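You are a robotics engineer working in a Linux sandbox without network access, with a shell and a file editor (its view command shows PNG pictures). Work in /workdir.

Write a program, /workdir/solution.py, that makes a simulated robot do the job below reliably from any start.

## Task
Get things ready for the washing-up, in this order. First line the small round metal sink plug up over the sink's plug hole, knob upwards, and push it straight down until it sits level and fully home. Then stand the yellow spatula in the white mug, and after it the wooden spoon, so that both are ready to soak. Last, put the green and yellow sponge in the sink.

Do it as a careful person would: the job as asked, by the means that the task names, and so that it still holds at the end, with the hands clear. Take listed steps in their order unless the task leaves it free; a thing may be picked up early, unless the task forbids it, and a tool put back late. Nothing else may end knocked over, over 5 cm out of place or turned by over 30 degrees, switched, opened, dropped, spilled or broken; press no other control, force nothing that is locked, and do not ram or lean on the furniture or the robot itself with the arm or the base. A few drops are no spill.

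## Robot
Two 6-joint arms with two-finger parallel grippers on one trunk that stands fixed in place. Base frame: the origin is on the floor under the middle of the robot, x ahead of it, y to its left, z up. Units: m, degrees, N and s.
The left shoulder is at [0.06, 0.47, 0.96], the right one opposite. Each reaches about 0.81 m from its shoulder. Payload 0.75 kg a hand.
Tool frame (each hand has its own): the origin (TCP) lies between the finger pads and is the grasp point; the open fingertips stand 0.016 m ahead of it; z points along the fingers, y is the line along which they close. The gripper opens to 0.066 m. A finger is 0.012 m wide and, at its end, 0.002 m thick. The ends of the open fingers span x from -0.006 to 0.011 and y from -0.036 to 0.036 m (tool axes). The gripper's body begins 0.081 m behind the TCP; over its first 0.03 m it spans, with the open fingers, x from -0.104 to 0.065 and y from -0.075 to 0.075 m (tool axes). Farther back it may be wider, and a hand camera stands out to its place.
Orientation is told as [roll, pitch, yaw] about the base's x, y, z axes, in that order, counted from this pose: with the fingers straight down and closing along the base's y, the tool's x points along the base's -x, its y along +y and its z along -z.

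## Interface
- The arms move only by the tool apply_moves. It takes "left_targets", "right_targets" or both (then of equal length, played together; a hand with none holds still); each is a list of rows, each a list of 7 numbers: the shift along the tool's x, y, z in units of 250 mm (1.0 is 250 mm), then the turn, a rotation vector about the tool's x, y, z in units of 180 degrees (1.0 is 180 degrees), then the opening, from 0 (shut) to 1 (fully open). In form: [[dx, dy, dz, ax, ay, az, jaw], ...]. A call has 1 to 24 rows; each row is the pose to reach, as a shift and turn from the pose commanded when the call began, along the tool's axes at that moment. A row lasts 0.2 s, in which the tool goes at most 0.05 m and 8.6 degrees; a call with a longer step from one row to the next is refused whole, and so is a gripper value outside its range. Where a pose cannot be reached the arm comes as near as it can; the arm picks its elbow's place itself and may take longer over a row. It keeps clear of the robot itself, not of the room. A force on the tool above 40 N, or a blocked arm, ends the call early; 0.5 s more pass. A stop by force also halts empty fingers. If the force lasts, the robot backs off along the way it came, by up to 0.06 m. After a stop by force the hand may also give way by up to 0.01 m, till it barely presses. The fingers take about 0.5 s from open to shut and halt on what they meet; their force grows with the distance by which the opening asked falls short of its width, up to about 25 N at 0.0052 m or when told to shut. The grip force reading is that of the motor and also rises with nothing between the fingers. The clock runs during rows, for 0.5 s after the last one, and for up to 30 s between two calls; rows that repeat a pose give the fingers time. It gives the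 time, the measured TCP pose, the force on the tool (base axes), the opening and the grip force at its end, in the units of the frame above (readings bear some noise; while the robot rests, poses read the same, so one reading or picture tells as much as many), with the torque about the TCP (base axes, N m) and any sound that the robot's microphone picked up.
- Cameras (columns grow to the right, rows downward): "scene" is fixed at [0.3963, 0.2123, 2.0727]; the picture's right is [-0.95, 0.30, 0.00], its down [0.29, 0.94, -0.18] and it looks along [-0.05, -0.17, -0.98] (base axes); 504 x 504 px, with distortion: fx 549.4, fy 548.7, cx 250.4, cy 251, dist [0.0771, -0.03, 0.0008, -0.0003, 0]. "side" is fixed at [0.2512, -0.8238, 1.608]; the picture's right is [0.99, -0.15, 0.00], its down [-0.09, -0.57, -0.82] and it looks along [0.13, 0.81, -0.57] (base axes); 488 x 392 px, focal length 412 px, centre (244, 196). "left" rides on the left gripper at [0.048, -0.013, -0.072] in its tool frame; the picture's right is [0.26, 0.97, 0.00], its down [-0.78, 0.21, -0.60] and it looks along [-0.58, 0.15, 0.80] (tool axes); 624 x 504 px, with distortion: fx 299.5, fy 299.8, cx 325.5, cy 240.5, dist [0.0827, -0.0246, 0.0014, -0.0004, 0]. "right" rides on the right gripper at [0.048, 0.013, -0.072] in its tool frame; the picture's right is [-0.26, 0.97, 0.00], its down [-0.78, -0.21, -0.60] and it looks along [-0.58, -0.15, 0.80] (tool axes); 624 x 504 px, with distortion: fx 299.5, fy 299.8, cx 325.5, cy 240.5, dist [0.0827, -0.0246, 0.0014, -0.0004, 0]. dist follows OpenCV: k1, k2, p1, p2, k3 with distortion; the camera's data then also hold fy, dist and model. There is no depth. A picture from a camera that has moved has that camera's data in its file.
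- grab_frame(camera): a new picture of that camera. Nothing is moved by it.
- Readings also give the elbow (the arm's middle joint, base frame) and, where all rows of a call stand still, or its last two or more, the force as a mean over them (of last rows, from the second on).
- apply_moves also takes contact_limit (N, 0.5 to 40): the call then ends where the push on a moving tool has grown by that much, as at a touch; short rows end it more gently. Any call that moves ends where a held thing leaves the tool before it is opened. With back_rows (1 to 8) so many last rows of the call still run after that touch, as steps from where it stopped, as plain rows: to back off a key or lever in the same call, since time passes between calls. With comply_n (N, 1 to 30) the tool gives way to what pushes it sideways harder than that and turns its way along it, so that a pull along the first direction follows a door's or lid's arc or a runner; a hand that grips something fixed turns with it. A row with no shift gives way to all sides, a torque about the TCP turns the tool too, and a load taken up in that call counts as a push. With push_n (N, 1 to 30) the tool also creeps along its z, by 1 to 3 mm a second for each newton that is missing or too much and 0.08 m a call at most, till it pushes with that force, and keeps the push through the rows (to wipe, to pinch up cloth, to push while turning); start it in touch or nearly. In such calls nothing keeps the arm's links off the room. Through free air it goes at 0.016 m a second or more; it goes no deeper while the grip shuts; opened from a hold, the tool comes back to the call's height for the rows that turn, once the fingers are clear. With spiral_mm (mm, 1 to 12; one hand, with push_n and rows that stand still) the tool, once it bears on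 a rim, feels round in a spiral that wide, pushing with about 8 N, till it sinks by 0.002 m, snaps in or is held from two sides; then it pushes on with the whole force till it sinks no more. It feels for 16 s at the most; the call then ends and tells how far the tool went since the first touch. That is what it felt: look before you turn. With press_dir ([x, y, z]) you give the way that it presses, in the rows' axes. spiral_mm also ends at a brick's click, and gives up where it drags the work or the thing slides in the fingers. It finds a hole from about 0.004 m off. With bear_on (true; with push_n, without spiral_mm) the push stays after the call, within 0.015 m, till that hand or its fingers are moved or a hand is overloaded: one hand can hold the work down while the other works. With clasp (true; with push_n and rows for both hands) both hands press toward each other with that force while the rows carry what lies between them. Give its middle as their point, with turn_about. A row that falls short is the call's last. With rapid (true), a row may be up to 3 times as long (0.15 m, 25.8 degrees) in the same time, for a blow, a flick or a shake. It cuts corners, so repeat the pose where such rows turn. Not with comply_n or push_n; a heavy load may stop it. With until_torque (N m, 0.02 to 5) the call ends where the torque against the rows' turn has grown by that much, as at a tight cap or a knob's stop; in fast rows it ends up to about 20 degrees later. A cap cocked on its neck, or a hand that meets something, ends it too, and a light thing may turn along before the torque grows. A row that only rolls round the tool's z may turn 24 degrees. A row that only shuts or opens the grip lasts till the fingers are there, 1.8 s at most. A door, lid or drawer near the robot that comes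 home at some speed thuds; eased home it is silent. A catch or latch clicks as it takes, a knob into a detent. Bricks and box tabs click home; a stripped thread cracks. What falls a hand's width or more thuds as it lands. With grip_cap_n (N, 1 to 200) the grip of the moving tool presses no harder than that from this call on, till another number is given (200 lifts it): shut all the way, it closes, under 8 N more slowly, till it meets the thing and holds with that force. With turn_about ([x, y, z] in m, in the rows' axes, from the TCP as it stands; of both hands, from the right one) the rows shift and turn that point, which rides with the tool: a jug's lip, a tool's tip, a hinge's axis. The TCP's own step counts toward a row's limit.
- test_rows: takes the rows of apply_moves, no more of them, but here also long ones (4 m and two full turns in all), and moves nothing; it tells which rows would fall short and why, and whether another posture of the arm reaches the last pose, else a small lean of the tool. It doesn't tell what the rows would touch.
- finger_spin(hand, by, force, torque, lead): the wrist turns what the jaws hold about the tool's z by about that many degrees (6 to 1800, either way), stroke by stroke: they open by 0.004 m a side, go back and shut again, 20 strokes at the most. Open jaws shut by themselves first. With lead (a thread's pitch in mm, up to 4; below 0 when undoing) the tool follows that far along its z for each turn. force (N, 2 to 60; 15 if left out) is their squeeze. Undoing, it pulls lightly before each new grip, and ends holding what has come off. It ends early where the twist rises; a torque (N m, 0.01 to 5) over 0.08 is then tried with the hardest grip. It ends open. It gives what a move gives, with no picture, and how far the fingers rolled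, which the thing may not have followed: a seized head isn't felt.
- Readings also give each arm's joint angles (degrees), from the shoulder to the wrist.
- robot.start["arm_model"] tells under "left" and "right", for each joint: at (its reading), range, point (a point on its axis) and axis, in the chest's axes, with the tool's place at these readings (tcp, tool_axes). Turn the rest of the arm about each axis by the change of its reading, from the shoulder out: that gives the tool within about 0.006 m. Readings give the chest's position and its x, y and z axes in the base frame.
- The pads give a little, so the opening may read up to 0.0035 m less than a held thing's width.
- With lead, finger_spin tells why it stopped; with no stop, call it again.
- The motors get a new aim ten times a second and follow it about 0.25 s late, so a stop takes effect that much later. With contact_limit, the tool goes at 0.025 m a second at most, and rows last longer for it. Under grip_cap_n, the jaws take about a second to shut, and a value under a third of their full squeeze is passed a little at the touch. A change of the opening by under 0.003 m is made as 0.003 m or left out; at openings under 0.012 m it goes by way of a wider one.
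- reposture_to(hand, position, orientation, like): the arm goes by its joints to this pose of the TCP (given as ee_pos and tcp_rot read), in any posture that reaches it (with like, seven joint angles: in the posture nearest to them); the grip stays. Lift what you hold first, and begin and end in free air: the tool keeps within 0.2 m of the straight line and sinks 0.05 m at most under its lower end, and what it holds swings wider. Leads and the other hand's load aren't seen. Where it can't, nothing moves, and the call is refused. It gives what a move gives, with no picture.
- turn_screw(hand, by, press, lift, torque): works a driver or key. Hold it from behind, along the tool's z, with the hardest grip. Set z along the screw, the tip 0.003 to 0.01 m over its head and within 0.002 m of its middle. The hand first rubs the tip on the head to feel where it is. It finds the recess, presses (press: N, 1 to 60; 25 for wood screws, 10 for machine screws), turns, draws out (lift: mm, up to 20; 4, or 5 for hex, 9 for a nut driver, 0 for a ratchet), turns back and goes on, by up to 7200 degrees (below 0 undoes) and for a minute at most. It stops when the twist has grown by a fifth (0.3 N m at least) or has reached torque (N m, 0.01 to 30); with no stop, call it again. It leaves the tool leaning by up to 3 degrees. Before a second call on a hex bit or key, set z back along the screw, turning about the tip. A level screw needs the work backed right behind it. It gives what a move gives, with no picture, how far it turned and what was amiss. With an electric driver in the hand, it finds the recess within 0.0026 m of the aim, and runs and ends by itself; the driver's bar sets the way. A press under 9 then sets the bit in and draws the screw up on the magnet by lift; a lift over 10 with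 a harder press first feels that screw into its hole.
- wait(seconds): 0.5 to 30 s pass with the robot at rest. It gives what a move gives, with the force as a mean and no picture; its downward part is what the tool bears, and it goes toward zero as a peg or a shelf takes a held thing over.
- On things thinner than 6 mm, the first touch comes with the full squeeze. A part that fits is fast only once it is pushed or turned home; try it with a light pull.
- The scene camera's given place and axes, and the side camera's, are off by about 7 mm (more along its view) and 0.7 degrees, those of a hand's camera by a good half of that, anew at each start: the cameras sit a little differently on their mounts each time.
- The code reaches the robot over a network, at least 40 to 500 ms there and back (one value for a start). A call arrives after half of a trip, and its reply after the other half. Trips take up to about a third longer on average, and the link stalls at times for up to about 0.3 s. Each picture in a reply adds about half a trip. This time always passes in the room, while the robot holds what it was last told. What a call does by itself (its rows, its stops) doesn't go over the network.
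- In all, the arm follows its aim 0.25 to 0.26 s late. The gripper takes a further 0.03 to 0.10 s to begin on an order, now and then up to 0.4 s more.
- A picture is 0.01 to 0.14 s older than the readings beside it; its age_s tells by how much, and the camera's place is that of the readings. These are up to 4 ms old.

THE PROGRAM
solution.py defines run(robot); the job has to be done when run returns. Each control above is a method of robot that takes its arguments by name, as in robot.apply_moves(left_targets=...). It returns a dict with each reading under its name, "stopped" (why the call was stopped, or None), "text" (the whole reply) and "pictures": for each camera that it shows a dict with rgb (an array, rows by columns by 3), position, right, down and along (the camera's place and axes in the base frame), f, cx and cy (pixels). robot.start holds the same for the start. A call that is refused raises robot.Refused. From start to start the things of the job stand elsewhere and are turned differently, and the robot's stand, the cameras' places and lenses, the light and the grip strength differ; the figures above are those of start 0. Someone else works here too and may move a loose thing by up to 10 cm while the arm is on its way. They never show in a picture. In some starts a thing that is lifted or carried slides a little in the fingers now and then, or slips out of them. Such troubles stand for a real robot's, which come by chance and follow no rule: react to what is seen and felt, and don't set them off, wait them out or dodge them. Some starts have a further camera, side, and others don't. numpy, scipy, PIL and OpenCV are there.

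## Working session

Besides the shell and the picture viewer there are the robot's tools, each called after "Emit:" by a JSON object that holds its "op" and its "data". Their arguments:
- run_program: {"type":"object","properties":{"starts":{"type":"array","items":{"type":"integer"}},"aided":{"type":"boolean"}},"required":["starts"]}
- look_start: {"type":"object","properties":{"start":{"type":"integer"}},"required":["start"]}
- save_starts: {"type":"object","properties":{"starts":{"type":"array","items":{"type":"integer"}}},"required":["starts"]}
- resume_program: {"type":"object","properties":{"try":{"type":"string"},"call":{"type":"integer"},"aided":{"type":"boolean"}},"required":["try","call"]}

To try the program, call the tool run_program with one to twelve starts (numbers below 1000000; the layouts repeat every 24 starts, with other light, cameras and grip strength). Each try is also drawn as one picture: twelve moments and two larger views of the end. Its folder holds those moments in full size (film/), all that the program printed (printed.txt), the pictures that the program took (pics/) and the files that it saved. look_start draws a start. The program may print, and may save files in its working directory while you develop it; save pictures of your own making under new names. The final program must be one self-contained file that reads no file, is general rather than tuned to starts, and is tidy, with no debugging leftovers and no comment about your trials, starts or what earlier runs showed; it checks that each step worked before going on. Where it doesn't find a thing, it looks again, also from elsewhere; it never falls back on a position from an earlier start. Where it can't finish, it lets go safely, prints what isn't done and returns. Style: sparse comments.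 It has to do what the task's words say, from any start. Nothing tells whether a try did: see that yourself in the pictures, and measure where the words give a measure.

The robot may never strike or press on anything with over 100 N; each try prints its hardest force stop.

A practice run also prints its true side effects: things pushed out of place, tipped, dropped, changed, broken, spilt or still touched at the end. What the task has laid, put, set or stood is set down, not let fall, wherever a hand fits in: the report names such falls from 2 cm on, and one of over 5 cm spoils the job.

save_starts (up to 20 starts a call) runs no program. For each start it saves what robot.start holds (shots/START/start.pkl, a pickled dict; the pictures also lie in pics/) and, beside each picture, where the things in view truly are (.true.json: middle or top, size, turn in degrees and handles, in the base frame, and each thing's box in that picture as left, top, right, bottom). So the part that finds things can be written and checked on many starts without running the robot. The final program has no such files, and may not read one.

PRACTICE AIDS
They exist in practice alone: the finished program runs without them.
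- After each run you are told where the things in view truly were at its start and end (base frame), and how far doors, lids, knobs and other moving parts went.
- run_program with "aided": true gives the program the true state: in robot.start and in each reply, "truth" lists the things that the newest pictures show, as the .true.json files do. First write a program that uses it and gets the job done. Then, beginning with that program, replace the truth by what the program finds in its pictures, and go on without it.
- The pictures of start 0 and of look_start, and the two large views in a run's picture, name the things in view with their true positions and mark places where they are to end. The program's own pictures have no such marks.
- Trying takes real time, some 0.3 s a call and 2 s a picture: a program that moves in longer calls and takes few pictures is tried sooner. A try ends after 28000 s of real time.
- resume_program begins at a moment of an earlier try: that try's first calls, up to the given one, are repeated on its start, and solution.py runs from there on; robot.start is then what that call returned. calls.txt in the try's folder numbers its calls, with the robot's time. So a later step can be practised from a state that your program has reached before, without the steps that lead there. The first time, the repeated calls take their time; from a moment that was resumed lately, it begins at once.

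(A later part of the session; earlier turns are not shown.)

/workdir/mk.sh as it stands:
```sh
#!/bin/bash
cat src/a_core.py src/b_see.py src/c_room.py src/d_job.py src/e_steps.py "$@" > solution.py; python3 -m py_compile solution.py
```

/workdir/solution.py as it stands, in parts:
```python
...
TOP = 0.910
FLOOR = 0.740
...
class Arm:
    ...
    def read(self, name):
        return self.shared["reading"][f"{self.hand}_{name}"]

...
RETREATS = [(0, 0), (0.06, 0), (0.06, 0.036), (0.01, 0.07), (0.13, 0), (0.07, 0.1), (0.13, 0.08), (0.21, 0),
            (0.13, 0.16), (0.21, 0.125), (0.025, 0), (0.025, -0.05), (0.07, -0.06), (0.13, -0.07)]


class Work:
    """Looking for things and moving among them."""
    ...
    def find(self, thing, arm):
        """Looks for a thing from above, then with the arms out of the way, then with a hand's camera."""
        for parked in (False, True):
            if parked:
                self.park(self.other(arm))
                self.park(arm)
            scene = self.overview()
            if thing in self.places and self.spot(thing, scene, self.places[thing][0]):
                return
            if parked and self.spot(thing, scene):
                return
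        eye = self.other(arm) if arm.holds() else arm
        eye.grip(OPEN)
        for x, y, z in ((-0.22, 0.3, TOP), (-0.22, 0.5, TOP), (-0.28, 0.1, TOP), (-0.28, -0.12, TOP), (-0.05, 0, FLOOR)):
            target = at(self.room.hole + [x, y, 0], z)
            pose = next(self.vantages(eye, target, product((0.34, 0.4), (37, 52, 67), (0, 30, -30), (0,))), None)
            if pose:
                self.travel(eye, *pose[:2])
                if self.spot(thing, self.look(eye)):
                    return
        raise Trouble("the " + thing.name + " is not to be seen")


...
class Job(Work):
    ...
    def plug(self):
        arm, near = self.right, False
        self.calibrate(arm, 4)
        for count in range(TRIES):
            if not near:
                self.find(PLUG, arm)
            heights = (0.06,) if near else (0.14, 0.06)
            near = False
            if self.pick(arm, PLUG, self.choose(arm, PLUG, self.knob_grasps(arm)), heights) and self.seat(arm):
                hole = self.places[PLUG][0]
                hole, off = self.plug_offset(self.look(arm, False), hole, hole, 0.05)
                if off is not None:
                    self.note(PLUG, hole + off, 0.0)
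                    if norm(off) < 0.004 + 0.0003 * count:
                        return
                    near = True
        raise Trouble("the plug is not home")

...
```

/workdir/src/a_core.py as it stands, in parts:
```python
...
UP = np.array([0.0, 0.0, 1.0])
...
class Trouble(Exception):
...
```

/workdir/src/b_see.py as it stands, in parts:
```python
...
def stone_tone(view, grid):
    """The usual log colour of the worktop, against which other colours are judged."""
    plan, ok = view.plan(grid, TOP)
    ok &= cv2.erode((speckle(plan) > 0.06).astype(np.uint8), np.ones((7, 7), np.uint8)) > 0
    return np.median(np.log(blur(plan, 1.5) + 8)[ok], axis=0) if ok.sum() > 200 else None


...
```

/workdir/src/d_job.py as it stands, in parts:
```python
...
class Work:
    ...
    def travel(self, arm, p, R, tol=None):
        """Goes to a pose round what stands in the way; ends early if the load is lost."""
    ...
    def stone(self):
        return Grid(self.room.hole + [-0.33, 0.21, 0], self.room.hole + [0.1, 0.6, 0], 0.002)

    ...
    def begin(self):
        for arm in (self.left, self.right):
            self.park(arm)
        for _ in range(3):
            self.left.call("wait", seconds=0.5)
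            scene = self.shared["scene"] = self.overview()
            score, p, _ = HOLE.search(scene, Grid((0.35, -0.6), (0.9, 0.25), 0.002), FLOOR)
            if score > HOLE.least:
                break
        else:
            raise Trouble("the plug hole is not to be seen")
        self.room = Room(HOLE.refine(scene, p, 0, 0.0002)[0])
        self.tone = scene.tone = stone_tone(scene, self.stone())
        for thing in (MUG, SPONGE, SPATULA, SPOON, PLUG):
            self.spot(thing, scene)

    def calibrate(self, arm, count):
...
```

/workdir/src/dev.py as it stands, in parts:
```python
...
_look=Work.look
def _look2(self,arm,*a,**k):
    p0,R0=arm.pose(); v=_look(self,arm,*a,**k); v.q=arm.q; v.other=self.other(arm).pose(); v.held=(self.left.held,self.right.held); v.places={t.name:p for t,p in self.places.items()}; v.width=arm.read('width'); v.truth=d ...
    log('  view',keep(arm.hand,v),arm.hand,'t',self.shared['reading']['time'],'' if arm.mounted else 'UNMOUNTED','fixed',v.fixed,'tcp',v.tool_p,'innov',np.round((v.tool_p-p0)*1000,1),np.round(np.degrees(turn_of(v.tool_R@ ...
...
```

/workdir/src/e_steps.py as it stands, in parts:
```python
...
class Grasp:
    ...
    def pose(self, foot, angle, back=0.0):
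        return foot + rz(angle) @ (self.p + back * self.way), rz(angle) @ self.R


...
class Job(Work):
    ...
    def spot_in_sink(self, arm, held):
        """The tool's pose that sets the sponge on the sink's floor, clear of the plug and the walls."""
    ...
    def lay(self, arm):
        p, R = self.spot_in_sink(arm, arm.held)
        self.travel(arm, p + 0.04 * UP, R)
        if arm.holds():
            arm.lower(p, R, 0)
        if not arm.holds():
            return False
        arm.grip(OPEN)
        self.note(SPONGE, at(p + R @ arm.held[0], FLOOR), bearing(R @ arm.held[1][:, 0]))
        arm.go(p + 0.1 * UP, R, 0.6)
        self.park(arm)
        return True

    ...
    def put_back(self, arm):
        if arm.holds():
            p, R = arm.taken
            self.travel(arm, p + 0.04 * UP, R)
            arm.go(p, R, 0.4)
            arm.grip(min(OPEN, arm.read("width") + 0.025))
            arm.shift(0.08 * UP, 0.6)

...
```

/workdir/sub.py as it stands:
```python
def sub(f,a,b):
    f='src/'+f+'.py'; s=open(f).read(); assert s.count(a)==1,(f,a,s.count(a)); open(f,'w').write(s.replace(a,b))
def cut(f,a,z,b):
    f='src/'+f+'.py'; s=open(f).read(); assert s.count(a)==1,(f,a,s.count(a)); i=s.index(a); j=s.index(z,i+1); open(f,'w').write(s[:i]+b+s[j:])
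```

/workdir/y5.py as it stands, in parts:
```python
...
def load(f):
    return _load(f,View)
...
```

```bash
cd /workdir && for r in 038_start69 038_start73 037_start64 037_start70 030_start0 033_start43; do echo == $r; grep -E "TRUE (plug|kitchen)|PUSH|pressF" runs/$r/log.txt | cut -c1-120 | tail -12; done; python3 - <<'E'
import json
d=json.load(open('/workdir/shots/0/pics/000_scene.true.json')) if __import__('os').path.exists('/workdir/shots/0/pics/000_scene.true.json') else None
import glob
f=glob.glob('/workdir/shots/0/**/*scene*.true.json',recursive=True)[0]
d=json.load(open(f))
for t in (d if isinstance(d,list) else d.get('things',d)): print(t)
E
```

```text
== 038_start69
      TRUE plug (0.576, -0.261, 0.754) 138.0 0
      pressF [-13.5, -5.3, 24.7]
      pressF [0.7, 0.7, -2.6]
   press PUSH at [ 0.5843 -0.2553  0.7706]
      TRUE plug (0.577, -0.261, 0.753) 138.0 0
      TRUE plug (0.519, -0.196, 0.801) 137.0 0
      TRUE plug (0.569, -0.262, 0.754) 138.0 0
      TRUE plug (0.57, -0.262, 0.755) 137.0 1
      pressF [-6.4, -3.4, 21.8]
      pressF [-1.0, -0.3, -6.8]
   press PUSH at [ 0.5735 -0.2577  0.7734]
      TRUE plug (0.569, -0.262, 0.753) 137.0 0
== 038_start73
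      TRUE plug (0.674, -0.161, 0.756) -127.0 1
      TRUE plug (0.673, -0.161, 0.756) -127.0 0
      pressF [-20.3, -9.4, 21.8]
      pressF [5.8, 3.6, -7.3]
   press PUSH at [ 0.676  -0.1696  0.7702]
      TRUE plug (0.672, -0.161, 0.753) -126.0 0
      TRUE plug (0.614, -0.099, 0.801) -126.0 0
      TRUE plug (0.673, -0.16, 0.754) -125.0 0
      pressF [10.2, 5.0, 19.6]
      pressF [19.1, 8.9, -7.3]
   press PUSH at [ 0.676  -0.1692  0.7723]
      TRUE plug (0.674, -0.16, 0.753) -125.0 0
== 037_start64
      TRUE plug (0.321, -0.029, 0.923) 117.0 0
      TRUE kitchen sink plug hole (0.623, -0.11, 0.74) -90.0 None
      TRUE plug (0.554, -0.057, 0.803) 93.0 0
      TRUE plug (0.634, -0.109, 0.753) 93.0 0
      TRUE plug (0.632, -0.109, 0.753) 95.0 0
      TRUE plug (0.63, -0.108, 0.753) 97.0 0
      TRUE plug (0.629, -0.109, 0.753) 99.0 0
      pressF [6.7, 4.8, 28.0]
      pressF [-5.9, -5.0, 0.6]
   press PUSH at [ 0.6276 -0.0965  0.7694]
      TRUE plug (0.625, -0.112, 0.753) 97.0 0
== 037_start70
      TRUE plug (0.262, -0.099, 0.923) 17.0 0
      TRUE kitchen sink plug hole (0.573, -0.21, 0.74) -90.0 None
      TRUE plug (0.517, -0.151, 0.801) -14.0 0
      TRUE plug (0.572, -0.21, 0.753) -14.0 0
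      pressF [-11.2, -6.2, 20.7]
      pressF [12.0, 6.7, -6.1]
   press PUSH at [ 0.5875 -0.2086  0.7732]
      TRUE plug (0.573, -0.21, 0.753) -13.0 0
== 030_start0
      TRUE plug (0.339, -0.052, 0.925) 3.0 3
      TRUE kitchen sink plug hole (0.623, -0.21, 0.74) -90.0 None
      TRUE plug (0.569, -0.147, 0.808) -27.0 3
      TRUE plug (0.622, -0.21, 0.754) -26.0 1
      TRUE plug (0.62, -0.214, 0.753) -25.0 0
      TRUE plug (0.567, -0.147, 0.806) -23.0 1
      TRUE plug (0.622, -0.209, 0.754) -23.0 1
      TRUE plug (0.627, -0.213, 0.754) -22.0 0
      TRUE plug (0.625, -0.215, 0.753) -21.0 0
      TRUE plug (0.603, -0.187, 0.753) -8.0 0
== 033_start43
      TRUE plug (0.677, -0.158, 0.753) 170.0 0
      pressF [7.2, 2.8, 17.9]
      pressF [12.7, 6.9, -6.2]
   press PUSH at [ 0.6717 -0.1696  0.7698]
      TRUE plug (0.626, -0.113, 0.753) 169.0 0
      TRUE plug (0.615, -0.102, 0.806) 133.0 0
      TRUE plug (0.672, -0.159, 0.757) 134.0 0
      TRUE plug (0.672, -0.16, 0.754) 135.0 1
      pressF [-8.5, -5.1, 18.9]
      pressF [-0.4, 0.8, -4.0]
   press PUSH at [ 0.667  -0.1713  0.7665]
      TRUE plug (0.672, -0.16, 0.753) 135.0 0
{'name': 'plug', 'centre': [0.339, -0.052, 0.925], 'size': [0.068, 0.068, 0.027], 'yaw': 3.0, 'tilt': 3, 'foot_top_z': [0.91, 0.94], 'handles': [[0.339, -0.052, 0.934]], 'box': [217, 203, 248, 234]}
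{'name': 'kitchen sink plug hole', 'top': [0.623, -0.21, 0.74], 'size': [0.024, 0.024], 'yaw': -90.0}
{'name': 'spatula', 'centre': [0.4, 0.268, 0.913], 'size': [0.205, 0.044, 0.007], 'yaw': -90.0, 'tilt': 0, 'foot_top_z': [0.909, 0.916], 'box': [231, 324, 277, 423]}
{'name': 'mug', 'centre': [0.5, 0.264, 0.957], 'size': [0.116, 0.078, 0.095], 'yaw': 60.0, 'tilt': 0, 'foot_top_z': [0.91, 1.005], 'handles': [[0.526, 0.31, 0.965]], 'box': [181, 357, 225, 418]}
{'name': 'wooden spoon', 'centre': [0.33, 0.15, 0.918], 'size': [0.299, 0.048, 0.016], 'yaw': -90.0, 'tilt': 0, 'foot_top_z': [0.91, 0.926], 'handles': [[0.33, 0.209, 0.916]], 'box': [238, 239, 291, 376]}
{'name': 'sponge', 'centre': [0.318, -0.344, 0.927], 'corners': [[0.371, -0.356, 0.915], [0.349, -0.3, 0.914], [0.265, -0.333, 0.939], [0.287, -0.389, 0.939]], 'top_z': 0.944, 'box': [176, 66, 226, 115]}
{'name': 'sink bowl inside', 'top': [0.593, -0.21, 0.74], 'size': [0.306, 0.346], 'yaw': -90.0}
{'name': 'kettle lid', 'centre': [0.671, 0.265, 1.125], 'handles': [[0.67, 0.281, 1.148]], 'moves': 'turns', 'axis': [1.0, 0.0, 0.0], 'pivot': [0.67, 0.206, 1.125], 'now': -0.0, 'shut_open': [0.0, 82.0], 'box': [91, 389, 133, 455]}
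{'name': 'kettle switch', 'centre': [0.573, 0.213, 0.948], 'handles': [[0.569, 0.21, 0.952]], 'moves': 'turns', 'axis': [0.5, -0.87, 0.0], 'pivot': [0.607, 0.232, 0.948], 'now': 0.0, 'shut_open': [0.0, 14.0], 'box': [147, 363, 169, 388]}
```

```bash
cd /workdir && python3 - <<'E'
from sub import *
sub('d_job',"""        for x, y, z in ((-0.22, 0.3, TOP), (-0.22, 0.5, TOP), (-0.28, 0.1, TOP), (-0.28, -0.12, TOP), (-0.05, 0, FLOOR)):
""","""        for x, y, z in SWEEP:
""")
sub('d_job',"""            (0.13, 0.16), (0.21, 0.125), (0.025, 0), (0.025, -0.05), (0.07, -0.06), (0.13, -0.07)]
""","""            (0.13, 0.16), (0.21, 0.125), (0.025, 0), (0.025, -0.05), (0.07, -0.06), (0.13, -0.07)]
# Where a hand's camera is pointed to search the worktop and the sink (x and y from the plug hole).
SWEEP = [(-0.22, 0.3, TOP), (-0.22, 0.5, TOP), (-0.28, 0.1, TOP), (-0.28, -0.12, TOP), (-0.05, 0, FLOOR)]
""")
sub('e_steps',"0.004 + 0.0003 * count","0.0035 + 0.0004 * count")
E
./mk.sh && python3 - <<'E'
import ast,re,collections
s=open('/workdir/solution.py').read(); t=ast.parse(s)
names=collections.Counter(re.findall(r'[A-Za-z_]\w*',s))
for n in ast.walk(t):
    if isinstance(n,(ast.FunctionDef,ast.ClassDef)) and names[n.name]<2: print('def',n.name)
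    if isinstance(n,ast.Name) and isinstance(n.ctx,ast.Store) and names[n.id]<2: print('var',n.id,n.lineno)
    if isinstance(n,ast.Attribute) and isinstance(n.ctx,ast.Store):
        if not any(isinstance(m,ast.Attribute) and isinstance(m.ctx,ast.Load) and m.attr==n.attr for m in ast.walk(t)): print('attr',n.attr,n.lineno)
for f in ast.walk(t):
    if isinstance(f,ast.FunctionDef):
        st={n.id for n in ast.walk(f) if isinstance(n,ast.Name) and isinstance(n.ctx,ast.Store)}|{a.arg for a in f.args.args}
        ld={n.id for n in ast.walk(f) if isinstance(n,ast.Name) and isinstance(n.ctx,ast.Load)}
        u=st-ld-{'_','self'}
        if u: print(f.name,u)
print(len(s.split('\n')),max(map(len,s.split('\n'))))
E
grep -n "fixed" solution.py; grep -n "fixed" src/dev.py | cut -c1-80
```

```text
def run
attr fixed 557
attr fixed 564
1627 119
557:        view.p, view.R, view.fixed = p + R @ self.mount[0], R @ self.mount[1], False
564:                view.fixed = True
19:    log('  view',keep(arm.hand,v),arm.hand,'t',self.shared['reading']['time']
```

```bash
cd /workdir && python3 - <<'E'
from sub import *
sub('a_core',"view.p, view.R, view.fixed = p + R @ self.mount[0], R @ self.mount[1], False","view.p, view.R = p + R @ self.mount[0], R @ self.mount[1]")
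sub('a_core',"                view.fixed = True\n","")
sub('dev',"p0,R0=arm.pose(); v=_look(self,arm,*a,**k);","p0,R0=arm.pose(); f0=arm.fixes; v=_look(self,arm,*a,**k); v.fixed=arm.fixes is not f0;")
sub('e_steps',"""        p, R = self.spot_in_sink(arm, arm.held)
        self.travel(arm, p + 0.04 * UP, R)
""","""        pose = self.spot_in_sink(arm, arm.held)
        if pose is None:
            self.put_back(arm)
            return False
        p, R = pose
        self.travel(arm, p + 0.04 * UP, R)
""")
sub('d_job',"""        self.tone = scene.tone = stone_tone(scene, self.stone())
""","""        self.tone = scene.tone = stone_tone(scene, self.stone())
        if self.tone is None:
            raise Trouble("the worktop is not to be seen")
""")
E
./mk.sh src/dev.py
```

```text
(no output)
```

Emit:
{"op": "run_program", "data": {"starts": [76,77,78,79,80,81,82,83,84,85,86,87], "aided": true}}

```text
start 76: the program ran to its end; ended at 365 s after 194 calls; force stops 0; side effects: none; picture: runs/039_start76/film.png
truly, at the start (base frame, m): plug middle [0.312, -0.074, 0.923], turned -29.0 degrees; kitchen sink plug hole top [0.623, -0.211, 0.74], turned -90.0 degrees; spatula middle [0.433, 0.269, 0.913], turned -64.0 degrees; mug middle [0.461, 0.054, 0.957], turned -145.0 degrees; wooden spoon middle [0.33, 0.15, 0.918], turned -90.0 degrees; sponge middle [0.336, -0.297, 0.927]; sink bowl inside top [0.593, -0.211, 0.74], turned -90.0 degrees; kettle lid middle [0.671, 0.264, 1.125], turned to -0.0 degrees (shut 0.0, open 82.0); kettle switch middle [0.573, 0.212, 0.948], turned to 0.0 degrees (shut 0.0, open 14.0)
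truly, at the end (base frame, m): plug middle [0.623, -0.211, 0.753], turned -62.0 degrees; kitchen sink plug hole top [0.623, -0.211, 0.74], turned -90.0 degrees; spatula middle [0.508, 0.05, 1.012], turned -25.0 degrees; mug middle [0.461, 0.054, 0.957], turned -145.0 degrees; wooden spoon middle [0.434, 0.08, 1.063], turned -22.0 degrees; sponge middle [0.519, -0.145, 0.756]; sink bowl inside top [0.593, -0.211, 0.74], turned -90.0 degrees; milk pan middle [0.414, -0.832, 1.007], turned 160.0 degrees
truly, parts that move: kettle lid turns from 0 (shut) to 82 (open) degrees: -0 at the start, -0 to -0 on the way, -0 at the end; kettle switch turns from 0 (shut) to 14 (open) degrees: 0 at the start, 0 to 0 on the way, 0 at the end; top kitchen unit drawer slides from 0 (shut) to 475 (open) mm: 0 at the start, 0 to 0 on the way, 0 at the end; tap spout turns from 0 (shut) to 60 (open) degrees: 0 at the start, 0 to 0 on the way, 0 at the end; second kitchen unit drawer slides from 0 (shut) to 475 (open) mm: 0 at the start, 0 to 0 on the way, 0 at the end; kitchen unit sink cupboard door turns from 0 (shut) to 94 (open) degrees: 0 at the start, 0 to 0 on the way, 0 at the end; third kitchen unit drawer slides from 0 (shut) to 475 (open) mm: 0 at the start, 0 to 0 on the way, 0 at the end; tap lever turns from 0 (shut) to 40 (open) degrees: 0 at the start, 0 to 0 on the way, 0 at the end
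All done.

start 77: the program ran to its end; ended at 352 s after 189 calls; force stops 0; side effects: none; picture: runs/039_start77/film.png
truly, at the start (base frame, m): plug middle [0.379, -0.117, 0.923], turned 116.0 degrees; kitchen sink plug hole top [0.673, -0.26, 0.74], turned -90.0 degrees; spatula middle [0.45, 0.218, 0.913], turned -90.0 degrees; mug middle [0.559, 0.163, 0.957], turned -105.0 degrees; wooden spoon middle [0.356, 0.115, 0.918], turned -89.0 degrees; sponge middle [0.365, -0.292, 0.926]; sink bowl inside top [0.643, -0.26, 0.74], turned -90.0 degrees
truly, at the end (base frame, m): plug middle [0.674, -0.262, 0.753], turned 88.0 degrees; kitchen sink plug hole top [0.673, -0.26, 0.74], turned -90.0 degrees; spatula middle [0.597, 0.172, 1.01], turned -14.0 degrees; mug middle [0.558, 0.163, 0.957], turned -105.0 degrees; wooden spoon middle [0.524, 0.183, 1.064], turned -3.0 degrees; sponge middle [0.569, -0.196, 0.756]; sink bowl inside top [0.643, -0.26, 0.74], turned -90.0 degrees
truly, parts that move: kettle switch turns from 0 (shut) to 14 (open) degrees: 0 at the start, 0 to 0 on the way, 0 at the end; top kitchen unit drawer slides from 0 (shut) to 475 (open) mm: 0 at the start, 0 to 0 on the way, 0 at the end; kettle lid turns from 0 (shut) to 82 (open) degrees: -0 at the start, -0 to -0 on the way, -0 at the end; tap spout turns from 0 (shut) to 60 (open) degrees: 0 at the start, 0 to 0 on the way, 0 at the end; tap lever turns from 0 (shut) to 40 (open) degrees: 0 at the start, 0 to 0 on the way, 0 at the end; second kitchen unit drawer slides from 0 (shut) to 475 (open) mm: 0 at the start, 0 to 0 on the way, 0 at the end; kitchen unit sink cupboard door turns from 0 (shut) to 94 (open) degrees: 0 at the start, 0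 to 0 on the way, 0 at the end; third kitchen unit drawer slides from 0 (shut) to 475 (open) mm: 0 at the start, 0 to 0 on the way, 0 at the end
All done.

start 78: the program ran to its end; ended at 337 s after 170 calls; force stops 0; side effects: none; picture: runs/039_start78/film.png
truly, at the start (base frame, m): plug middle [0.321, -0.132, 0.923], turned -112.0 degrees; kitchen sink plug hole top [0.623, -0.261, 0.74], turned -90.0 degrees; spatula middle [0.383, 0.299, 0.913], turned -9.0 degrees; mug middle [0.477, 0.099, 0.957], turned 87.0 degrees; wooden spoon middle [0.366, 0.083, 0.918], turned -81.0 degrees; sponge middle [0.323, -0.26, 0.926]; sink bowl inside top [0.593, -0.261, 0.74], turned -90.0 degrees
truly, at the end (base frame, m): plug middle [0.623, -0.262, 0.753], turned -144.0 degrees; kitchen sink plug hole top [0.623, -0.261, 0.74], turned -90.0 degrees; spatula middle [0.508, 0.067, 1.012], turned -25.0 degrees; mug middle [0.477, 0.099, 0.957], turned 87.0 degrees; wooden spoon middle [0.433, 0.098, 1.062], turned -24.0 degrees; sponge middle [0.516, -0.191, 0.756]; sink bowl inside top [0.593, -0.261, 0.74], turned -90.0 degrees; milk pan middle [0.414, -0.882, 1.007], turned 160.0 degrees
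truly, parts that move: kettle switch turns from 0 (shut) to 14 (open) degrees: 0 at the start, 0 to 0 on the way, 0 at the end; top kitchen unit drawer slides from 0 (shut) to 475 (open) mm: 0 at the start, 0 to 0 on the way, 0 at the end; kettle lid turns from 0 (shut) to 82 (open) degrees: -0 at the start, -0 to -0 on the way, -0 at the end; tap spout turns from 0 (shut) to 60 (open) degrees: 0 at the start, 0 to 0 on the way, 0 at the end; tap lever turns from 0 (shut) to 40 (open) degrees: 0 at the start, 0 to 0 on the way, 0 at the end; second kitchen unit drawer slides from 0 (shut) to 475 (open) mm: 0 at the start, 0 to 0 on the way, 0 at the end; kitchen unit sink cupboard door turns from 0 (shut) to 94 (open) degrees: 0 at the start, 0 to 0 on the way, 0 at the end
All done.

start 79: the program ran to its end; ended at 311 s after 172 calls; force stops 0; side effects: none; picture: runs/039_start79/film.png
truly, at the start (base frame, m): plug middle [0.284, -0.058, 0.923], turned -133.0 degrees; kitchen sink plug hole top [0.573, -0.21, 0.74], turned -90.0 degrees; spatula middle [0.352, 0.223, 0.913], turned -81.0 degrees; mug middle [0.46, 0.241, 0.957], turned -81.0 degrees; wooden spoon middle [0.259, 0.208, 0.918], turned -89.0 degrees; sponge middle [0.271, -0.322, 0.926]; sink bowl inside top [0.543, -0.21, 0.74], turned -90.0 degrees; kettle lid middle [0.621, 0.265, 1.125], turned to -0.0 degrees (shut 0.0, open 82.0); kettle switch middle [0.523, 0.213, 0.948], turned to 0.0 degrees (shut 0.0, open 14.0); kettle middle [0.62, 0.237, 1.024], turned -90.0 degrees; tap spout middle [0.7, -0.21, 1.182], turned to 0.0 degrees (shut 0.0, open 60.0)
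truly, at the end (base frame, m): plug middle [0.573, -0.208, 0.753], turned -151.0 degrees; kitchen sink plug hole top [0.573, -0.21, 0.74], turned -90.0 degrees; spatula middle [0.491, 0.254, 1.013], turned -8.0 degrees; mug middle [0.46, 0.241, 0.957], turned -81.0 degrees; wooden spoon middle [0.41, 0.265, 1.061], turned -11.0 degrees; sponge middle [0.458, -0.165, 0.756]; sink bowl inside top [0.543, -0.21, 0.74], turned -90.0 degrees; milk pan middle [0.364, -0.832, 1.007], turned 160.0 degrees
truly, parts that move: kettle lid turns from 0 (shut) to 82 (open) degrees: -0 at the start, -0 to -0 on the way, -0 at the end; kettle switch turns from 0 (shut) to 14 (open) degrees: 0 at the start, 0 to 0 on the way, 0 at the end; tap spout turns from 0 (shut) to 60 (open) degrees: 0 at the start, 0 to 0 on the way, 0 at the end; top kitchen unit drawer slides from 0 (shut) to 475 (open) mm: 0 at the start, 0 to 0 on the way, 0 at the end; tap lever turns from 0 (shut) to 40 (open) degrees: 0 at the start, 0 to 0 on the way, 0 at the end; second kitchen unit drawer slides from 0 (shut) to 475 (open) mm: 0 at the start, 0 to 0 on the way, 0 at the end; kitchen unit sink cupboard door turns from 0 (shut) to 94 (open) degrees: 0 at the start, 0 to 0 on the way, 0 at the end; third kitchen unit drawer slides from 0 (shut) to 475 (open) mm: 0 at the start, 0 to 0 on the way, 0 at the end
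All done.

start 80: the program ran to its end; ended at 311 s after 173 calls; force stops 0; side effects: none; picture: runs/039_start80/film.png
truly, at the start (base frame, m): plug middle [0.321, -0.181, 0.923], turned -91.0 degrees; kitchen sink plug hole top [0.623, -0.26, 0.74], turned -90.0 degrees; spatula middle [0.4, 0.218, 0.913], turned -90.0 degrees; mug middle [0.485, 0.137, 0.957], turned -102.0 degrees; wooden spoon middle [0.33, 0.1, 0.918], turned -90.0 degrees; sponge middle [0.317, -0.344, 0.926]; sink bowl inside top [0.593, -0.26, 0.74], turned -90.0 degrees
truly, at the end (base frame, m): plug middle [0.622, -0.261, 0.753], turned -121.0 degrees; kitchen sink plug hole top [0.623, -0.26, 0.74], turned -90.0 degrees; spatula middle [0.524, 0.147, 1.012], turned -12.0 degrees; mug middle [0.485, 0.136, 0.957], turned -102.0 degrees; wooden spoon middle [0.446, 0.167, 1.062], turned -19.0 degrees; sponge middle [0.52, -0.198, 0.756]; sink bowl inside top [0.593, -0.26, 0.74], turned -90.0 degrees
truly, parts that move: kettle switch turns from 0 (shut) to 14 (open) degrees: 0 at the start, 0 to 0 on the way, 0 at the end; top kitchen unit drawer slides from 0 (shut) to 475 (open) mm: 0 at the start, 0 to 0 on the way, 0 at the end; kettle lid turns from 0 (shut) to 82 (open) degrees: -0 at the start, -0 to -0 on the way, -0 at the end; tap spout turns from 0 (shut) to 60 (open) degrees: 0 at the start, 0 to 0 on the way, 0 at the end; tap lever turns from 0 (shut) to 40 (open) degrees: 0 at the start, 0 to 0 on the way, 0 at the end; second kitchen unit drawer slides from 0 (shut) to 475 (open) mm: 0 at the start, 0 to 0 on the way, 0 at the end; kitchen unit sink cupboard door turns from 0 (shut) to 94 (open) degrees: 0 at the start, 0 to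 0 on the way, 0 at the end
All done.

start 81: the program ran to its end; ended at 297 s after 175 calls; force stops 0; side effects: none; picture: runs/039_start81/film.png
truly, at the start (base frame, m): plug middle [0.383, -0.074, 0.923], turned 56.0 degrees; kitchen sink plug hole top [0.673, -0.21, 0.74], turned -90.0 degrees; spatula middle [0.457, 0.241, 0.913], turned 95.0 degrees; mug middle [0.557, 0.066, 0.957], turned -106.0 degrees; wooden spoon middle [0.365, 0.151, 0.918], turned 93.0 degrees; sponge middle [0.368, -0.332, 0.926]; sink bowl inside top [0.643, -0.21, 0.74], turned -90.0 degrees
truly, at the end (base frame, m): plug middle [0.674, -0.211, 0.753], turned 24.0 degrees; kitchen sink plug hole top [0.673, -0.21, 0.74], turned -90.0 degrees; spatula middle [0.596, 0.075, 1.012], turned -15.0 degrees; mug middle [0.557, 0.066, 0.957], turned -106.0 degrees; wooden spoon middle [0.517, 0.092, 1.062], turned -13.0 degrees; sponge middle [0.556, -0.173, 0.756]; sink bowl inside top [0.643, -0.21, 0.74], turned -90.0 degrees
truly, parts that move: kettle switch turns from 0 (shut) to 14 (open) degrees: 0 at the start, 0 to 0 on the way, 0 at the end; top kitchen unit drawer slides from 0 (shut) to 475 (open) mm: 0 at the start, 0 to 0 on the way, 0 at the end; tap spout turns from 0 (shut) to 60 (open) degrees: 0 at the start, 0 to 0 on the way, 0 at the end; tap lever turns from 0 (shut) to 40 (open) degrees: 0 at the start, 0 to 0 on the way, 0 at the end; second kitchen unit drawer slides from 0 (shut) to 475 (open) mm: 0 at the start, 0 to 0 on the way, 0 at the end; kitchen unit sink cupboard door turns from 0 (shut) to 94 (open) degrees: 0 at the start, 0 to 0 on the way, 0 at the end; kettle lid turns from 0 (shut) to 82 (open) degrees: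 -0 at the start, -0 to -0 on the way, -0 at the end
All done.

start 82: the program ran to its end; ended at 115 s after 67 calls; force stops 0; side effects: run sink drain1 plug was dropped, not set down; run sink drain1 plug was not pressed home; picture: runs/039_start82/film.png
truly, at the start (base frame, m): plug middle [0.375, -0.14, 0.923], turned -100.0 degrees; kitchen sink plug hole top [0.673, -0.21, 0.74], turned -90.0 degrees; spatula middle [0.464, 0.34, 0.913], turned -13.0 degrees; mug middle [0.558, 0.2, 0.957], turned -98.0 degrees; wooden spoon middle [0.358, 0.122, 0.918], turned -91.0 degrees; sponge middle [0.371, -0.271, 0.927]; sink bowl inside top [0.643, -0.21, 0.74], turned -90.0 degrees
truly, at the end (base frame, m): plug middle [0.518, -0.168, 0.757], turned -68.0 degrees; kitchen sink plug hole top [0.673, -0.21, 0.74], turned -90.0 degrees; spatula middle [0.464, 0.34, 0.913], turned -13.0 degrees; mug middle [0.558, 0.2, 0.957], turned -98.0 degrees; wooden spoon middle [0.358, 0.122, 0.918], turned -91.0 degrees; sponge middle [0.371, -0.271, 0.927]; sink bowl inside top [0.643, -0.21, 0.74], turned -90.0 degrees; milk pan middle [0.464, -0.832, 1.007], turned 160.0 degrees
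truly, parts that move: kettle switch turns from 0 (shut) to 14 (open) degrees: 0 at the start, 0 to 0 on the way, 0 at the end; top kitchen unit drawer slides from 0 (shut) to 475 (open) mm: 0 at the start, 0 to 0 on the way, 0 at the end; tap spout turns from 0 (shut) to 60 (open) degrees: 0 at the start, 0 to 0 on the way, 0 at the end; tap lever turns from 0 (shut) to 40 (open) degrees: 0 at the start, 0 to 0 on the way, 0 at the end; kettle lid turns from 0 (shut) to 82 (open) degrees: -0 at the start, -0 to -0 on the way, -0 at the end
Stopped: there is no room to take hold of the plug
Not done: plug in the plug hole, spatula in the mug, wooden spoon in the mug, sponge in the sink

start 83: the program ran to its end; ended at 426 s after 273 calls; force stops 0; side effects: none; picture: runs/039_start83/film.png
truly, at the start (base frame, m): plug middle [0.323, -0.125, 0.923], turned 68.0 degrees; kitchen sink plug hole top [0.623, -0.261, 0.74], turned -90.0 degrees; spatula middle [0.4, 0.217, 0.913], turned -90.0 degrees; mug middle [0.503, 0.061, 0.957], turned -92.0 degrees; wooden spoon middle [0.33, 0.1, 0.918], turned -90.0 degrees; sponge middle [0.325, -0.276, 0.926]; sink bowl inside top [0.593, -0.261, 0.74], turned -90.0 degrees
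truly, at the end (base frame, m): plug middle [0.623, -0.259, 0.753], turned 29.0 degrees; kitchen sink plug hole top [0.623, -0.261, 0.74], turned -90.0 degrees; spatula middle [0.536, 0.071, 1.01], turned -13.0 degrees; mug middle [0.503, 0.061, 0.957], turned -91.0 degrees; wooden spoon middle [0.465, 0.084, 1.065], turned -8.0 degrees; sponge middle [0.52, -0.193, 0.756]; sink bowl inside top [0.593, -0.261, 0.74], turned -90.0 degrees
truly, parts that move: kettle switch turns from 0 (shut) to 14 (open) degrees: 0 at the start, 0 to 0 on the way, 0 at the end; top kitchen unit drawer slides from 0 (shut) to 475 (open) mm: 0 at the start, 0 to 0 on the way, 0 at the end; kettle lid turns from 0 (shut) to 82 (open) degrees: -0 at the start, -0 to -0 on the way, -0 at the end; tap spout turns from 0 (shut) to 60 (open) degrees: 0 at the start, 0 to 0 on the way, 0 at the end; tap lever turns from 0 (shut) to 40 (open) degrees: 0 at the start, 0 to 0 on the way, 0 at the end; second kitchen unit drawer slides from 0 (shut) to 475 (open) mm: 0 at the start, 0 to 0 on the way, 0 at the end; kitchen unit sink cupboard door turns from 0 (shut) to 94 (open) degrees: 0 at the start, 0 to 0 on the way, 0 at the end; third kitchen unit drawer slides from 0 (shut) to 475 (open) mm: 0 at the start, 0 to 0 on the way, 0 at the end
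All done.

start 84: the program ran to its end; ended at 168 s after 109 calls; force stops 0; side effects: none; picture: runs/039_start84/film.png
truly, at the start (base frame, m): plug middle [0.323, -0.152, 0.923], turned -105.0 degrees; kitchen sink plug hole top [0.623, -0.211, 0.74], turned -90.0 degrees; spatula middle [0.4, 0.267, 0.913], turned -90.0 degrees; mug middle [0.456, 0.081, 0.957], turned -152.0 degrees; wooden spoon middle [0.321, 0.123, 0.918], turned 83.0 degrees; sponge middle [0.334, -0.281, 0.926]; sink bowl inside top [0.593, -0.211, 0.74], turned -90.0 degrees; kettle lid middle [0.671, 0.264, 1.125], turned to -0.0 degrees (shut 0.0, open 82.0); kettle switch middle [0.573, 0.212, 0.948], turned to 0.0 degrees (shut 0.0, open 14.0); tap spout middle [0.75, -0.211, 1.182], turned to 0.0 degrees (shut 0.0, open 60.0)
truly, at the end (base frame, m): plug middle [0.34, -0.131, 0.925], turned -149.0 degrees; kitchen sink plug hole top [0.623, -0.211, 0.74], turned -90.0 degrees; spatula middle [0.4, 0.267, 0.913], turned -90.0 degrees; mug middle [0.456, 0.081, 0.957], turned -152.0 degrees; wooden spoon middle [0.321, 0.123, 0.918], turned 83.0 degrees; sponge middle [0.334, -0.281, 0.926]; sink bowl inside top [0.593, -0.211, 0.74], turned -90.0 degrees; milk pan middle [0.414, -0.832, 1.007], turned 160.0 degrees
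truly, parts that move: kettle lid turns from 0 (shut) to 82 (open) degrees: -0 at the start, -0 to -0 on the way, -0 at the end; kettle switch turns from 0 (shut) to 14 (open) degrees: 0 at the start, 0 to 0 on the way, 0 at the end; tap spout turns from 0 (shut) to 60 (open) degrees: 0 at the start, 0 to 0 on the way, 0 at the end; top kitchen unit drawer slides from 0 (shut) to 475 (open) mm: 0 at the start, 0 to 0 on the way, 0 at the end
Stopped: the plug is not home
Not done: plug in the plug hole, spatula in the mug, wooden spoon in the mug, sponge in the sink

start 85: the program ran to its end; ended at 288 s after 180 calls; force stops 0; side effects: none; picture: runs/039_start85/film.png
truly, at the start (base frame, m): plug middle [0.365, -0.081, 0.923], turned 166.0 degrees; kitchen sink plug hole top [0.673, -0.21, 0.74], turned -90.0 degrees; spatula middle [0.427, 0.357, 0.913], turned -173.0 degrees; mug middle [0.55, 0.208, 0.957], turned 90.0 degrees; wooden spoon middle [0.44, 0.146, 0.918], turned 79.0 degrees; sponge middle [0.386, -0.278, 0.927]; sink bowl inside top [0.643, -0.21, 0.74], turned -90.0 degrees; kettle switch middle [0.623, 0.213, 0.948], turned to 0.0 degrees (shut 0.0, open 14.0)
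truly, at the end (base frame, m): plug middle [0.673, -0.21, 0.753], turned 137.0 degrees; kitchen sink plug hole top [0.673, -0.21, 0.74], turned -90.0 degrees; spatula middle [0.585, 0.19, 1.012], turned 0.0 degrees; mug middle [0.55, 0.208, 0.957], turned 90.0 degrees; wooden spoon middle [0.505, 0.196, 1.062], turned -9.0 degrees; sponge middle [0.557, -0.176, 0.756]; sink bowl inside top [0.643, -0.21, 0.74], turned -90.0 degrees
truly, parts that move: kettle switch turns from 0 (shut) to 14 (open) degrees: 0 at the start, 0 to 0 on the way, 0 at the end; top kitchen unit drawer slides from 0 (shut) to 475 (open) mm: 0 at the start, 0 to 0 on the way, 0 at the end; tap spout turns from 0 (shut) to 60 (open) degrees: 0 at the start, 0 to 0 on the way, 0 at the end; kettle lid turns from 0 (shut) to 82 (open) degrees: -0 at the start, -0 to -0 on the way, -0 at the end; second kitchen unit drawer slides from 0 (shut) to 475 (open) mm: 0 at the start, 0 to 0 on the way, 0 at the end; kitchen unit sink cupboard door turns from 0 (shut) to 94 (open) degrees: 0 at the start, 0 to 0 on the way, 0 at the end; tap lever turns from 0 (shut) to 40 (open) degrees: 0 at the start, 0 to 0 on the way, 0 at the end
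All done.

start 86: the program ran to its end; ended at 279 s after 166 calls; force stops 0; side effects: none; picture: runs/039_start86/film.png
truly, at the start (base frame, m): plug middle [0.327, -0.166, 0.923], turned -47.0 degrees; kitchen sink plug hole top [0.623, -0.261, 0.74], turned -90.0 degrees; spatula middle [0.453, 0.285, 0.913], turned 46.0 degrees; mug middle [0.468, 0.041, 0.957], turned -7.0 degrees; wooden spoon middle [0.33, 0.1, 0.918], turned -90.0 degrees; sponge middle [0.31, -0.296, 0.926]; sink bowl inside top [0.593, -0.261, 0.74], turned -90.0 degrees
truly, at the end (base frame, m): plug middle [0.623, -0.26, 0.753], turned -75.0 degrees; kitchen sink plug hole top [0.623, -0.261, 0.74], turned -90.0 degrees; spatula middle [0.483, 0.031, 1.011], turned -20.0 degrees; mug middle [0.468, 0.041, 0.957], turned -7.0 degrees; wooden spoon middle [0.409, 0.059, 1.063], turned -22.0 degrees; sponge middle [0.52, -0.197, 0.756]; sink bowl inside top [0.593, -0.261, 0.74], turned -90.0 degrees
truly, parts that move: kettle switch turns from 0 (shut) to 14 (open) degrees: 0 at the start, 0 to 0 on the way, 0 at the end; top kitchen unit drawer slides from 0 (shut) to 475 (open) mm: 0 at the start, 0 to 0 on the way, 0 at the end; kettle lid turns from 0 (shut) to 82 (open) degrees: -0 at the start, -0 to -0 on the way, -0 at the end; tap spout turns from 0 (shut) to 60 (open) degrees: 0 at the start, 0 to 0 on the way, 0 at the end; tap lever turns from 0 (shut) to 40 (open) degrees: 0 at the start, 0 to 0 on the way, 0 at the end; second kitchen unit drawer slides from 0 (shut) to 475 (open) mm: 0 at the start, 0 to 0 on the way, 0 at the end; kitchen unit sink cupboard door turns from 0 (shut) to 94 (open) degrees: 0 at the start, 0 to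 0 on the way, 0 at the end
All done.

start 87: the program ran to its end; ended at 337 s after 225 calls; force stops 0; side effects: none; picture: runs/039_start87/film.png
truly, at the start (base frame, m): plug middle [0.261, -0.098, 0.923], turned -93.0 degrees; kitchen sink plug hole top [0.573, -0.21, 0.74], turned -90.0 degrees; spatula middle [0.433, 0.278, 0.913], turned -55.0 degrees; mug middle [0.414, 0.08, 0.957], turned 169.0 degrees; wooden spoon middle [0.28, 0.15, 0.918], turned -90.0 degrees; sponge middle [0.267, -0.205, 0.926]; sink bowl inside top [0.543, -0.21, 0.74], turned -90.0 degrees; kettle lid middle [0.621, 0.265, 1.125], turned to -0.0 degrees (shut 0.0, open 82.0); tap spout middle [0.7, -0.21, 1.182], turned to 0.0 degrees (shut 0.0, open 60.0); kettle switch middle [0.523, 0.213, 0.948], turned to 0.0 degrees (shut 0.0, open 14.0); kettle middle [0.62, 0.237, 1.024], turned -90.0 degrees
truly, at the end (base frame, m): plug middle [0.573, -0.21, 0.753], turned -117.0 degrees; kitchen sink plug hole top [0.573, -0.21, 0.74], turned -90.0 degrees; spatula middle [0.462, 0.059, 1.011], turned -30.0 degrees; mug middle [0.414, 0.08, 0.957], turned 169.0 degrees; wooden spoon middle [0.392, 0.095, 1.063], turned -25.0 degrees; sponge middle [0.466, -0.142, 0.756]; sink bowl inside top [0.543, -0.21, 0.74], turned -90.0 degrees; milk pan middle [0.364, -0.832, 1.007], turned 160.0 degrees
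truly, parts that move: kettle lid turns from 0 (shut) to 82 (open) degrees: -0 at the start, -0 to -0 on the way, -0 at the end; tap spout turns from 0 (shut) to 60 (open) degrees: 0 at the start, 0 to 0 on the way, 0 at the end; kettle switch turns from 0 (shut) to 14 (open) degrees: 0 at the start, 0 to 0 on the way, 0 at the end; top kitchen unit drawer slides from 0 (shut) to 475 (open) mm: 0 at the start, 0 to 0 on the way, 0 at the end; tap lever turns from 0 (shut) to 40 (open) degrees: 0 at the start, 0 to 0 on the way, 0 at the end; second kitchen unit drawer slides from 0 (shut) to 475 (open) mm: 0 at the start, 0 to 0 on the way, 0 at the end; kitchen unit sink cupboard door turns from 0 (shut) to 94 (open) degrees: 0 at the start, 0 to 0 on the way, 0 at the end; third kitchen unit drawer slides from 0 (shut) to 475 (open) mm: 0 at the start, 0 to 0 on the way, 0 at the end
All done.
```

```bash
cd /workdir && cut -c1-190 runs/039_start82/log.txt | tail -60
```

```text
   refine plug [ 0.3723 -0.1492  0.912 ] 0 fits 0.76 seen 1.00
   confirm => True
    mv r 73.2 n 2 to [ 0.3625 -0.1587  0.9588] err [-0.3  0.1 -1. ] 0.3 q [ 44   1 115   3  35  -1] F [ -9 -10   0] w 0.0554 
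    mv r 74.6 n 1 to [ 0.3706 -0.1508  0.943 ] err [0.1 0.5 1.1] 0.3 q [ 44   4 114   3  32  -2] F [-11  -9   0] w 0.0554 
   grip right (0,) -> 0.019 force 25.2
    mv r 78.8 n 3 to [ 0.3723 -0.1513  0.9837] err [-0.1 -0.5 -4.6] 0.3 q [ 44   1 109   3  40  -1] F [  2   0 -11] w 0.019 
   pick => True
   route right margin 0.000
      | heard: thud
      | stopped in row 7 (right hand): the held thing left the tool; the commanded pose is now the measured one
  STOP right 81.4 stopped in row 7 (right hand): the held thing left the tool; the commanded pose is now the measured one
    mv r 81.4 n 6 to [ 0.5304 -0.1818  0.976 ] err [-2.6  1.5  5. ] 0.9 q [32 21 84 -4 46 12] F [10  7  4] w 0.0 stopped in row 7 (right hand): the held thing left the tool; the commanded po
   seat => FAILED
      TRUE plug (0.518, -0.166, 0.757) -66.0 139
  view 12 scene
   search plug 0.30 [ 0.4507 -0.0401  0.91  ] 0
   spot => FAILED
   route right margin 0.000
    mv r 85.5 n 15 to [ 0.2398 -0.5178  1.1194] err [-0.3  2.1 -0.7] 0.4 q [-13 -30 107   3 106 -14] F [12  0  8] w 0.0 
      TRUE plug (0.518, -0.168, 0.757) -68.0 140
  view 13 scene
   search plug 0.29 [ 0.45   -0.0408  0.91  ] 0
   spot => FAILED
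   search plug 0.31 [0.7112 0.2218 0.91  ] 0
   search plug 0.23 [ 0.5073 -0.2989  0.74  ] 0
   spot => FAILED
   route right margin 0.000
    mv r 91.2 n 16 to [ 0.3467 -0.0703  1.0818] err [ 1.1 -2.8  1. ] 0.5 q [52  8 81  4 65 -3] F [-10 -14  -6] w 0.0656 
  view 14 right t 92.4  fixed True tcp [ 0.3465 -0.0693  1.082 ] innov [-0.2  1.   0.2] [ 0.  -0.   0.1]
   search plug 0.23 [0.6744 0.1441 0.91  ] 0
   search plug 0.29 [ 0.7819 -0.0957  0.74  ] 0
   spot => FAILED
   route right margin 0.000
    mv r 95.6 n 5 to [0.3532 0.0852 1.0262] err [ 3.1 -0.5  0.4] 0.4 q [60 28 67  4 43 -4] F [-11 -20  -4] w 0.0656 
  view 15 right t 96.7  fixed True tcp [0.3532 0.0848 1.0264] innov [-0.  -0.4  0.3] [0.1 0.1 0.1]
   search plug 0.17 [0.6669 0.1455 0.91  ] 0
   search plug 0.00 [ 0.7695 -0.226   0.74  ] 0
   spot => FAILED
   route right margin 0.000
    mv r 100.6 n 11 to [ 0.2981 -0.2127  1.1196] err [-1.8  1.1 -4.9] 0.4 q [45 -9 90  3 87 -2] F [10 13  8] w 0.0656 
  view 16 right t 101.8  fixed True tcp [ 0.2977 -0.2141  1.12  ] innov [-0.4 -1.4  0.3] [ 0.1  0.  -0.1]
   search plug 0.28 [0.7589 0.2765 0.91  ] 0
   search plug 0.34 [ 0.784  -0.0964  0.74  ] 0
   spot => FAILED
   route right margin 0.000
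    mv r 104.9 n 5 to [ 0.2649 -0.3846  1.1263] err [-1.5  0.5  1.9] 0.2 q [ 22 -32 108   3  92  -1] F [10  5  8] w 0.0656 
  view 17 right t 106.1  fixed True tcp [ 0.2642 -0.383   1.1267] innov [-0.6  1.5  0.4] [-0.1  0.  -0.2]
   search plug 0.28 [0.8789 0.0854 0.91  ] 0
   search plug 0.31 [ 0.7777 -0.0956  0.74  ] 0
   spot => FAILED
   route right margin 0.000
    mv r 110.0 n 12 to [ 0.4983 -0.2692  0.9544] err [-0.1  0.8  0.1] 0.4 q [23 18 87  4 63 -2] F [-16  -8  -1] w 0.0656 
  view 18 right t 111.2  fixed False tcp [ 0.4987 -0.2688  0.9545] innov [0.3 0.4 0.1] [ 0.  -0.1  0. ]
   search plug 0.34 [ 0.8334 -0.2773  0.91  ] 0
   search plug 0.38 [ 0.7758 -0.095   0.74  ] 0
   refine plug [ 0.7753 -0.097   0.74  ] 0 fits 0.58 seen 1.00
   spot => True
   route right margin 0.000
    mv r 115.1 n 11 to [ 0.2395 -0.52    1.1196] err [-0.5 -0.  -0.6] 0.6 q [-14 -30 107   3 106 -15] F [11 -1  7] w 0.0656 
cpu 20.469569508000003
```

```bash
cd /workdir && grep -n -E "TRUE plug|STOP|  (pick|seat|choose|grip|confirm|spot) |\| |plug_offset|refine plug|search plug" runs/039_start84/log.txt | cut -c1-150 | head -90
```

```text
3:      TRUE plug (0.323, -0.152, 0.923) -105.0 0
10:   search plug hole 0.85 [ 0.614 -0.24   0.74 ] 0
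11:   refine plug hole [ 0.614  -0.2388  0.74  ] 0 fits 1.00 seen 1.00
15:   spot => True
25:   spot => True
29:   spot => True
33:   spot => True
34:   search plug 0.75 [ 0.3164 -0.1776  0.91  ] 0
35:   search plug 0.23 [ 0.612  -0.2503  0.74  ] 0
36:   refine plug [ 0.3213 -0.1775  0.91  ] 0 fits 0.56 seen 1.00
37:   spot => True
51:   search plug 0.76 [ 0.3164 -0.1777  0.91  ] 0
52:   refine plug [ 0.3213 -0.1774  0.91  ] 0 fits 0.54 seen 1.00
53:   spot => True
54:   choose plug cost 0.0 p [0.0002 0.0002 0.0314] tilt 15 yaw 48 open 0.056
55:   grip right (0.056,) -> 0.056 force 0.0
59:   search plug 0.53 [ 0.3141 -0.1786  0.91  ] 0
60:   refine plug [ 0.3138 -0.1794  0.9128] 0 fits 0.92 seen 1.00
61:   confirm => True
64:   search plug 0.55 [ 0.3146 -0.176   0.9128] 0
65:   refine plug [ 0.3141 -0.1766  0.9152] 0 fits 0.94 seen 1.00
66:   confirm => True
69:   grip right (0,) -> 0.0 force 25.9
70:   grip right (0.056,) -> 0.0558 force 0.2
72:   pick => FAILED
73:      TRUE plug (0.334, -0.143, 0.923) -125.0 0
75:   search plug 0.76 [ 0.3272 -0.1688  0.91  ] 0
76:   refine plug [ 0.3318 -0.1687  0.91  ] 0 fits 0.47 seen 1.00
77:   spot => True
78:   choose plug cost 0.8 p [0.0002 0.0002 0.0314] tilt 15 yaw 33 open 0.056
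79:   grip right (0.056,) -> 0.0558 force 0.1
83:   search plug 0.52 [ 0.3259 -0.1693  0.91  ] 0
84:   refine plug [ 0.3244 -0.1705  0.9135] 0 fits 0.85 seen 1.00
85:   confirm => True
88:   search plug 0.58 [ 0.3245 -0.1671  0.9135] 0
89:   refine plug [ 0.3239 -0.1678  0.9148] 0 fits 0.79 seen 1.00
90:   confirm => True
93:      | stopped in row 2 (right hand): the held thing left the tool; the commanded pose is now the measured one
94:  STOP right 73.0 stopped in row 2 (right hand): the held thing left the tool; the commanded pose is now the measured one
95:   grip right (0,) -> 0.0 force 25.9
96:   grip right (0.056,) -> 0.0562 force 0.1
98:   pick => FAILED
99:      TRUE plug (0.335, -0.13, 0.925) -149.0 3
101:   search plug 0.78 [ 0.3277 -0.156   0.91  ] 0
102:   refine plug [ 0.3291 -0.1523  0.91  ] 0 fits 0.64 seen 1.00
103:   spot => True
104:   choose plug cost 0.8 p [0.0001 0.0003 0.0314] tilt 15 yaw 65 open 0.056
105:   grip right (0.056,) -> 0.0562 force 0.0
109:   search plug 0.56 [ 0.3278 -0.1549  0.91  ] 0
110:   refine plug [ 0.3266 -0.1572  0.9147] 0 fits 0.97 seen 1.00
111:   confirm => True
114:   search plug 0.52 [ 0.3287 -0.1545  0.9147] 0
115:   refine plug [ 0.3282 -0.1563  0.9172] 0 fits 0.90 seen 1.00
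116:   confirm => True
119:   grip right (0,) -> 0.0 force 25.0
120:   grip right (0.056,) -> 0.0558 force 0.1
122:   pick => FAILED
123:      TRUE plug (0.337, -0.127, 0.925) -149.0 3
125:   search plug 0.75 [ 0.3299 -0.1532  0.91  ] 0
126:   refine plug [ 0.3336 -0.1511  0.91  ] 0 fits 0.61 seen 1.00
127:   spot => True
128:   choose plug cost 0.0 p [0.0002 0.0002 0.0314] tilt 15 yaw 49 open 0.056
129:   grip right (0.056,) -> 0.0558 force 0.0
133:   search plug 0.51 [ 0.3304 -0.1524  0.91  ] 0
134:   refine plug [ 0.3288 -0.1543  0.9144] 0 fits 0.89 seen 1.00
135:   confirm => True
138:   search plug 0.55 [ 0.3303 -0.1522  0.9144] 0
139:   refine plug [ 0.329  -0.1533  0.9166] 0 fits 0.82 seen 1.00
140:   confirm => True
143:   grip right (0,) -> 0.0 force 26.4
144:   grip right (0.056,) -> 0.0562 force 0.1
146:   pick => FAILED
147:      TRUE plug (0.339, -0.125, 0.925) -151.0 3
149:   search plug 0.71 [ 0.3321 -0.1502  0.91  ] 0
150:   refine plug [ 0.3357 -0.1491  0.91  ] 0 fits 0.58 seen 1.00
151:   spot => True
152:   choose plug cost 1.5 p [0.0003 0.0001 0.0314] tilt 15 yaw 19 open 0.056
153:   grip right (0.056,) -> 0.0562 force 0.1
157:   search plug 0.48 [ 0.3318 -0.1517  0.91  ] 0
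158:   refine plug [ 0.3284 -0.1523  0.9169] 0 fits 0.88 seen 1.00
159:   confirm => True
162:   search plug 0.60 [ 0.3286 -0.1489  0.9169] 0
163:   refine plug [ 0.328  -0.1494  0.9181] 0 fits 0.90 seen 1.00
164:   confirm => True
167:   grip right (0,) -> 0.0 force 26.3
168:   grip right (0.056,) -> 0.0558 force 0.0
170:   pick => FAILED
171:      TRUE plug (0.342, -0.132, 0.925) -151.0 3
173:   search plug 0.77 [ 0.3344 -0.1583  0.91  ] 0
174:   refine plug [ 0.3348 -0.1569  0.91  ] 0 fits 0.61 seen 0.86
```

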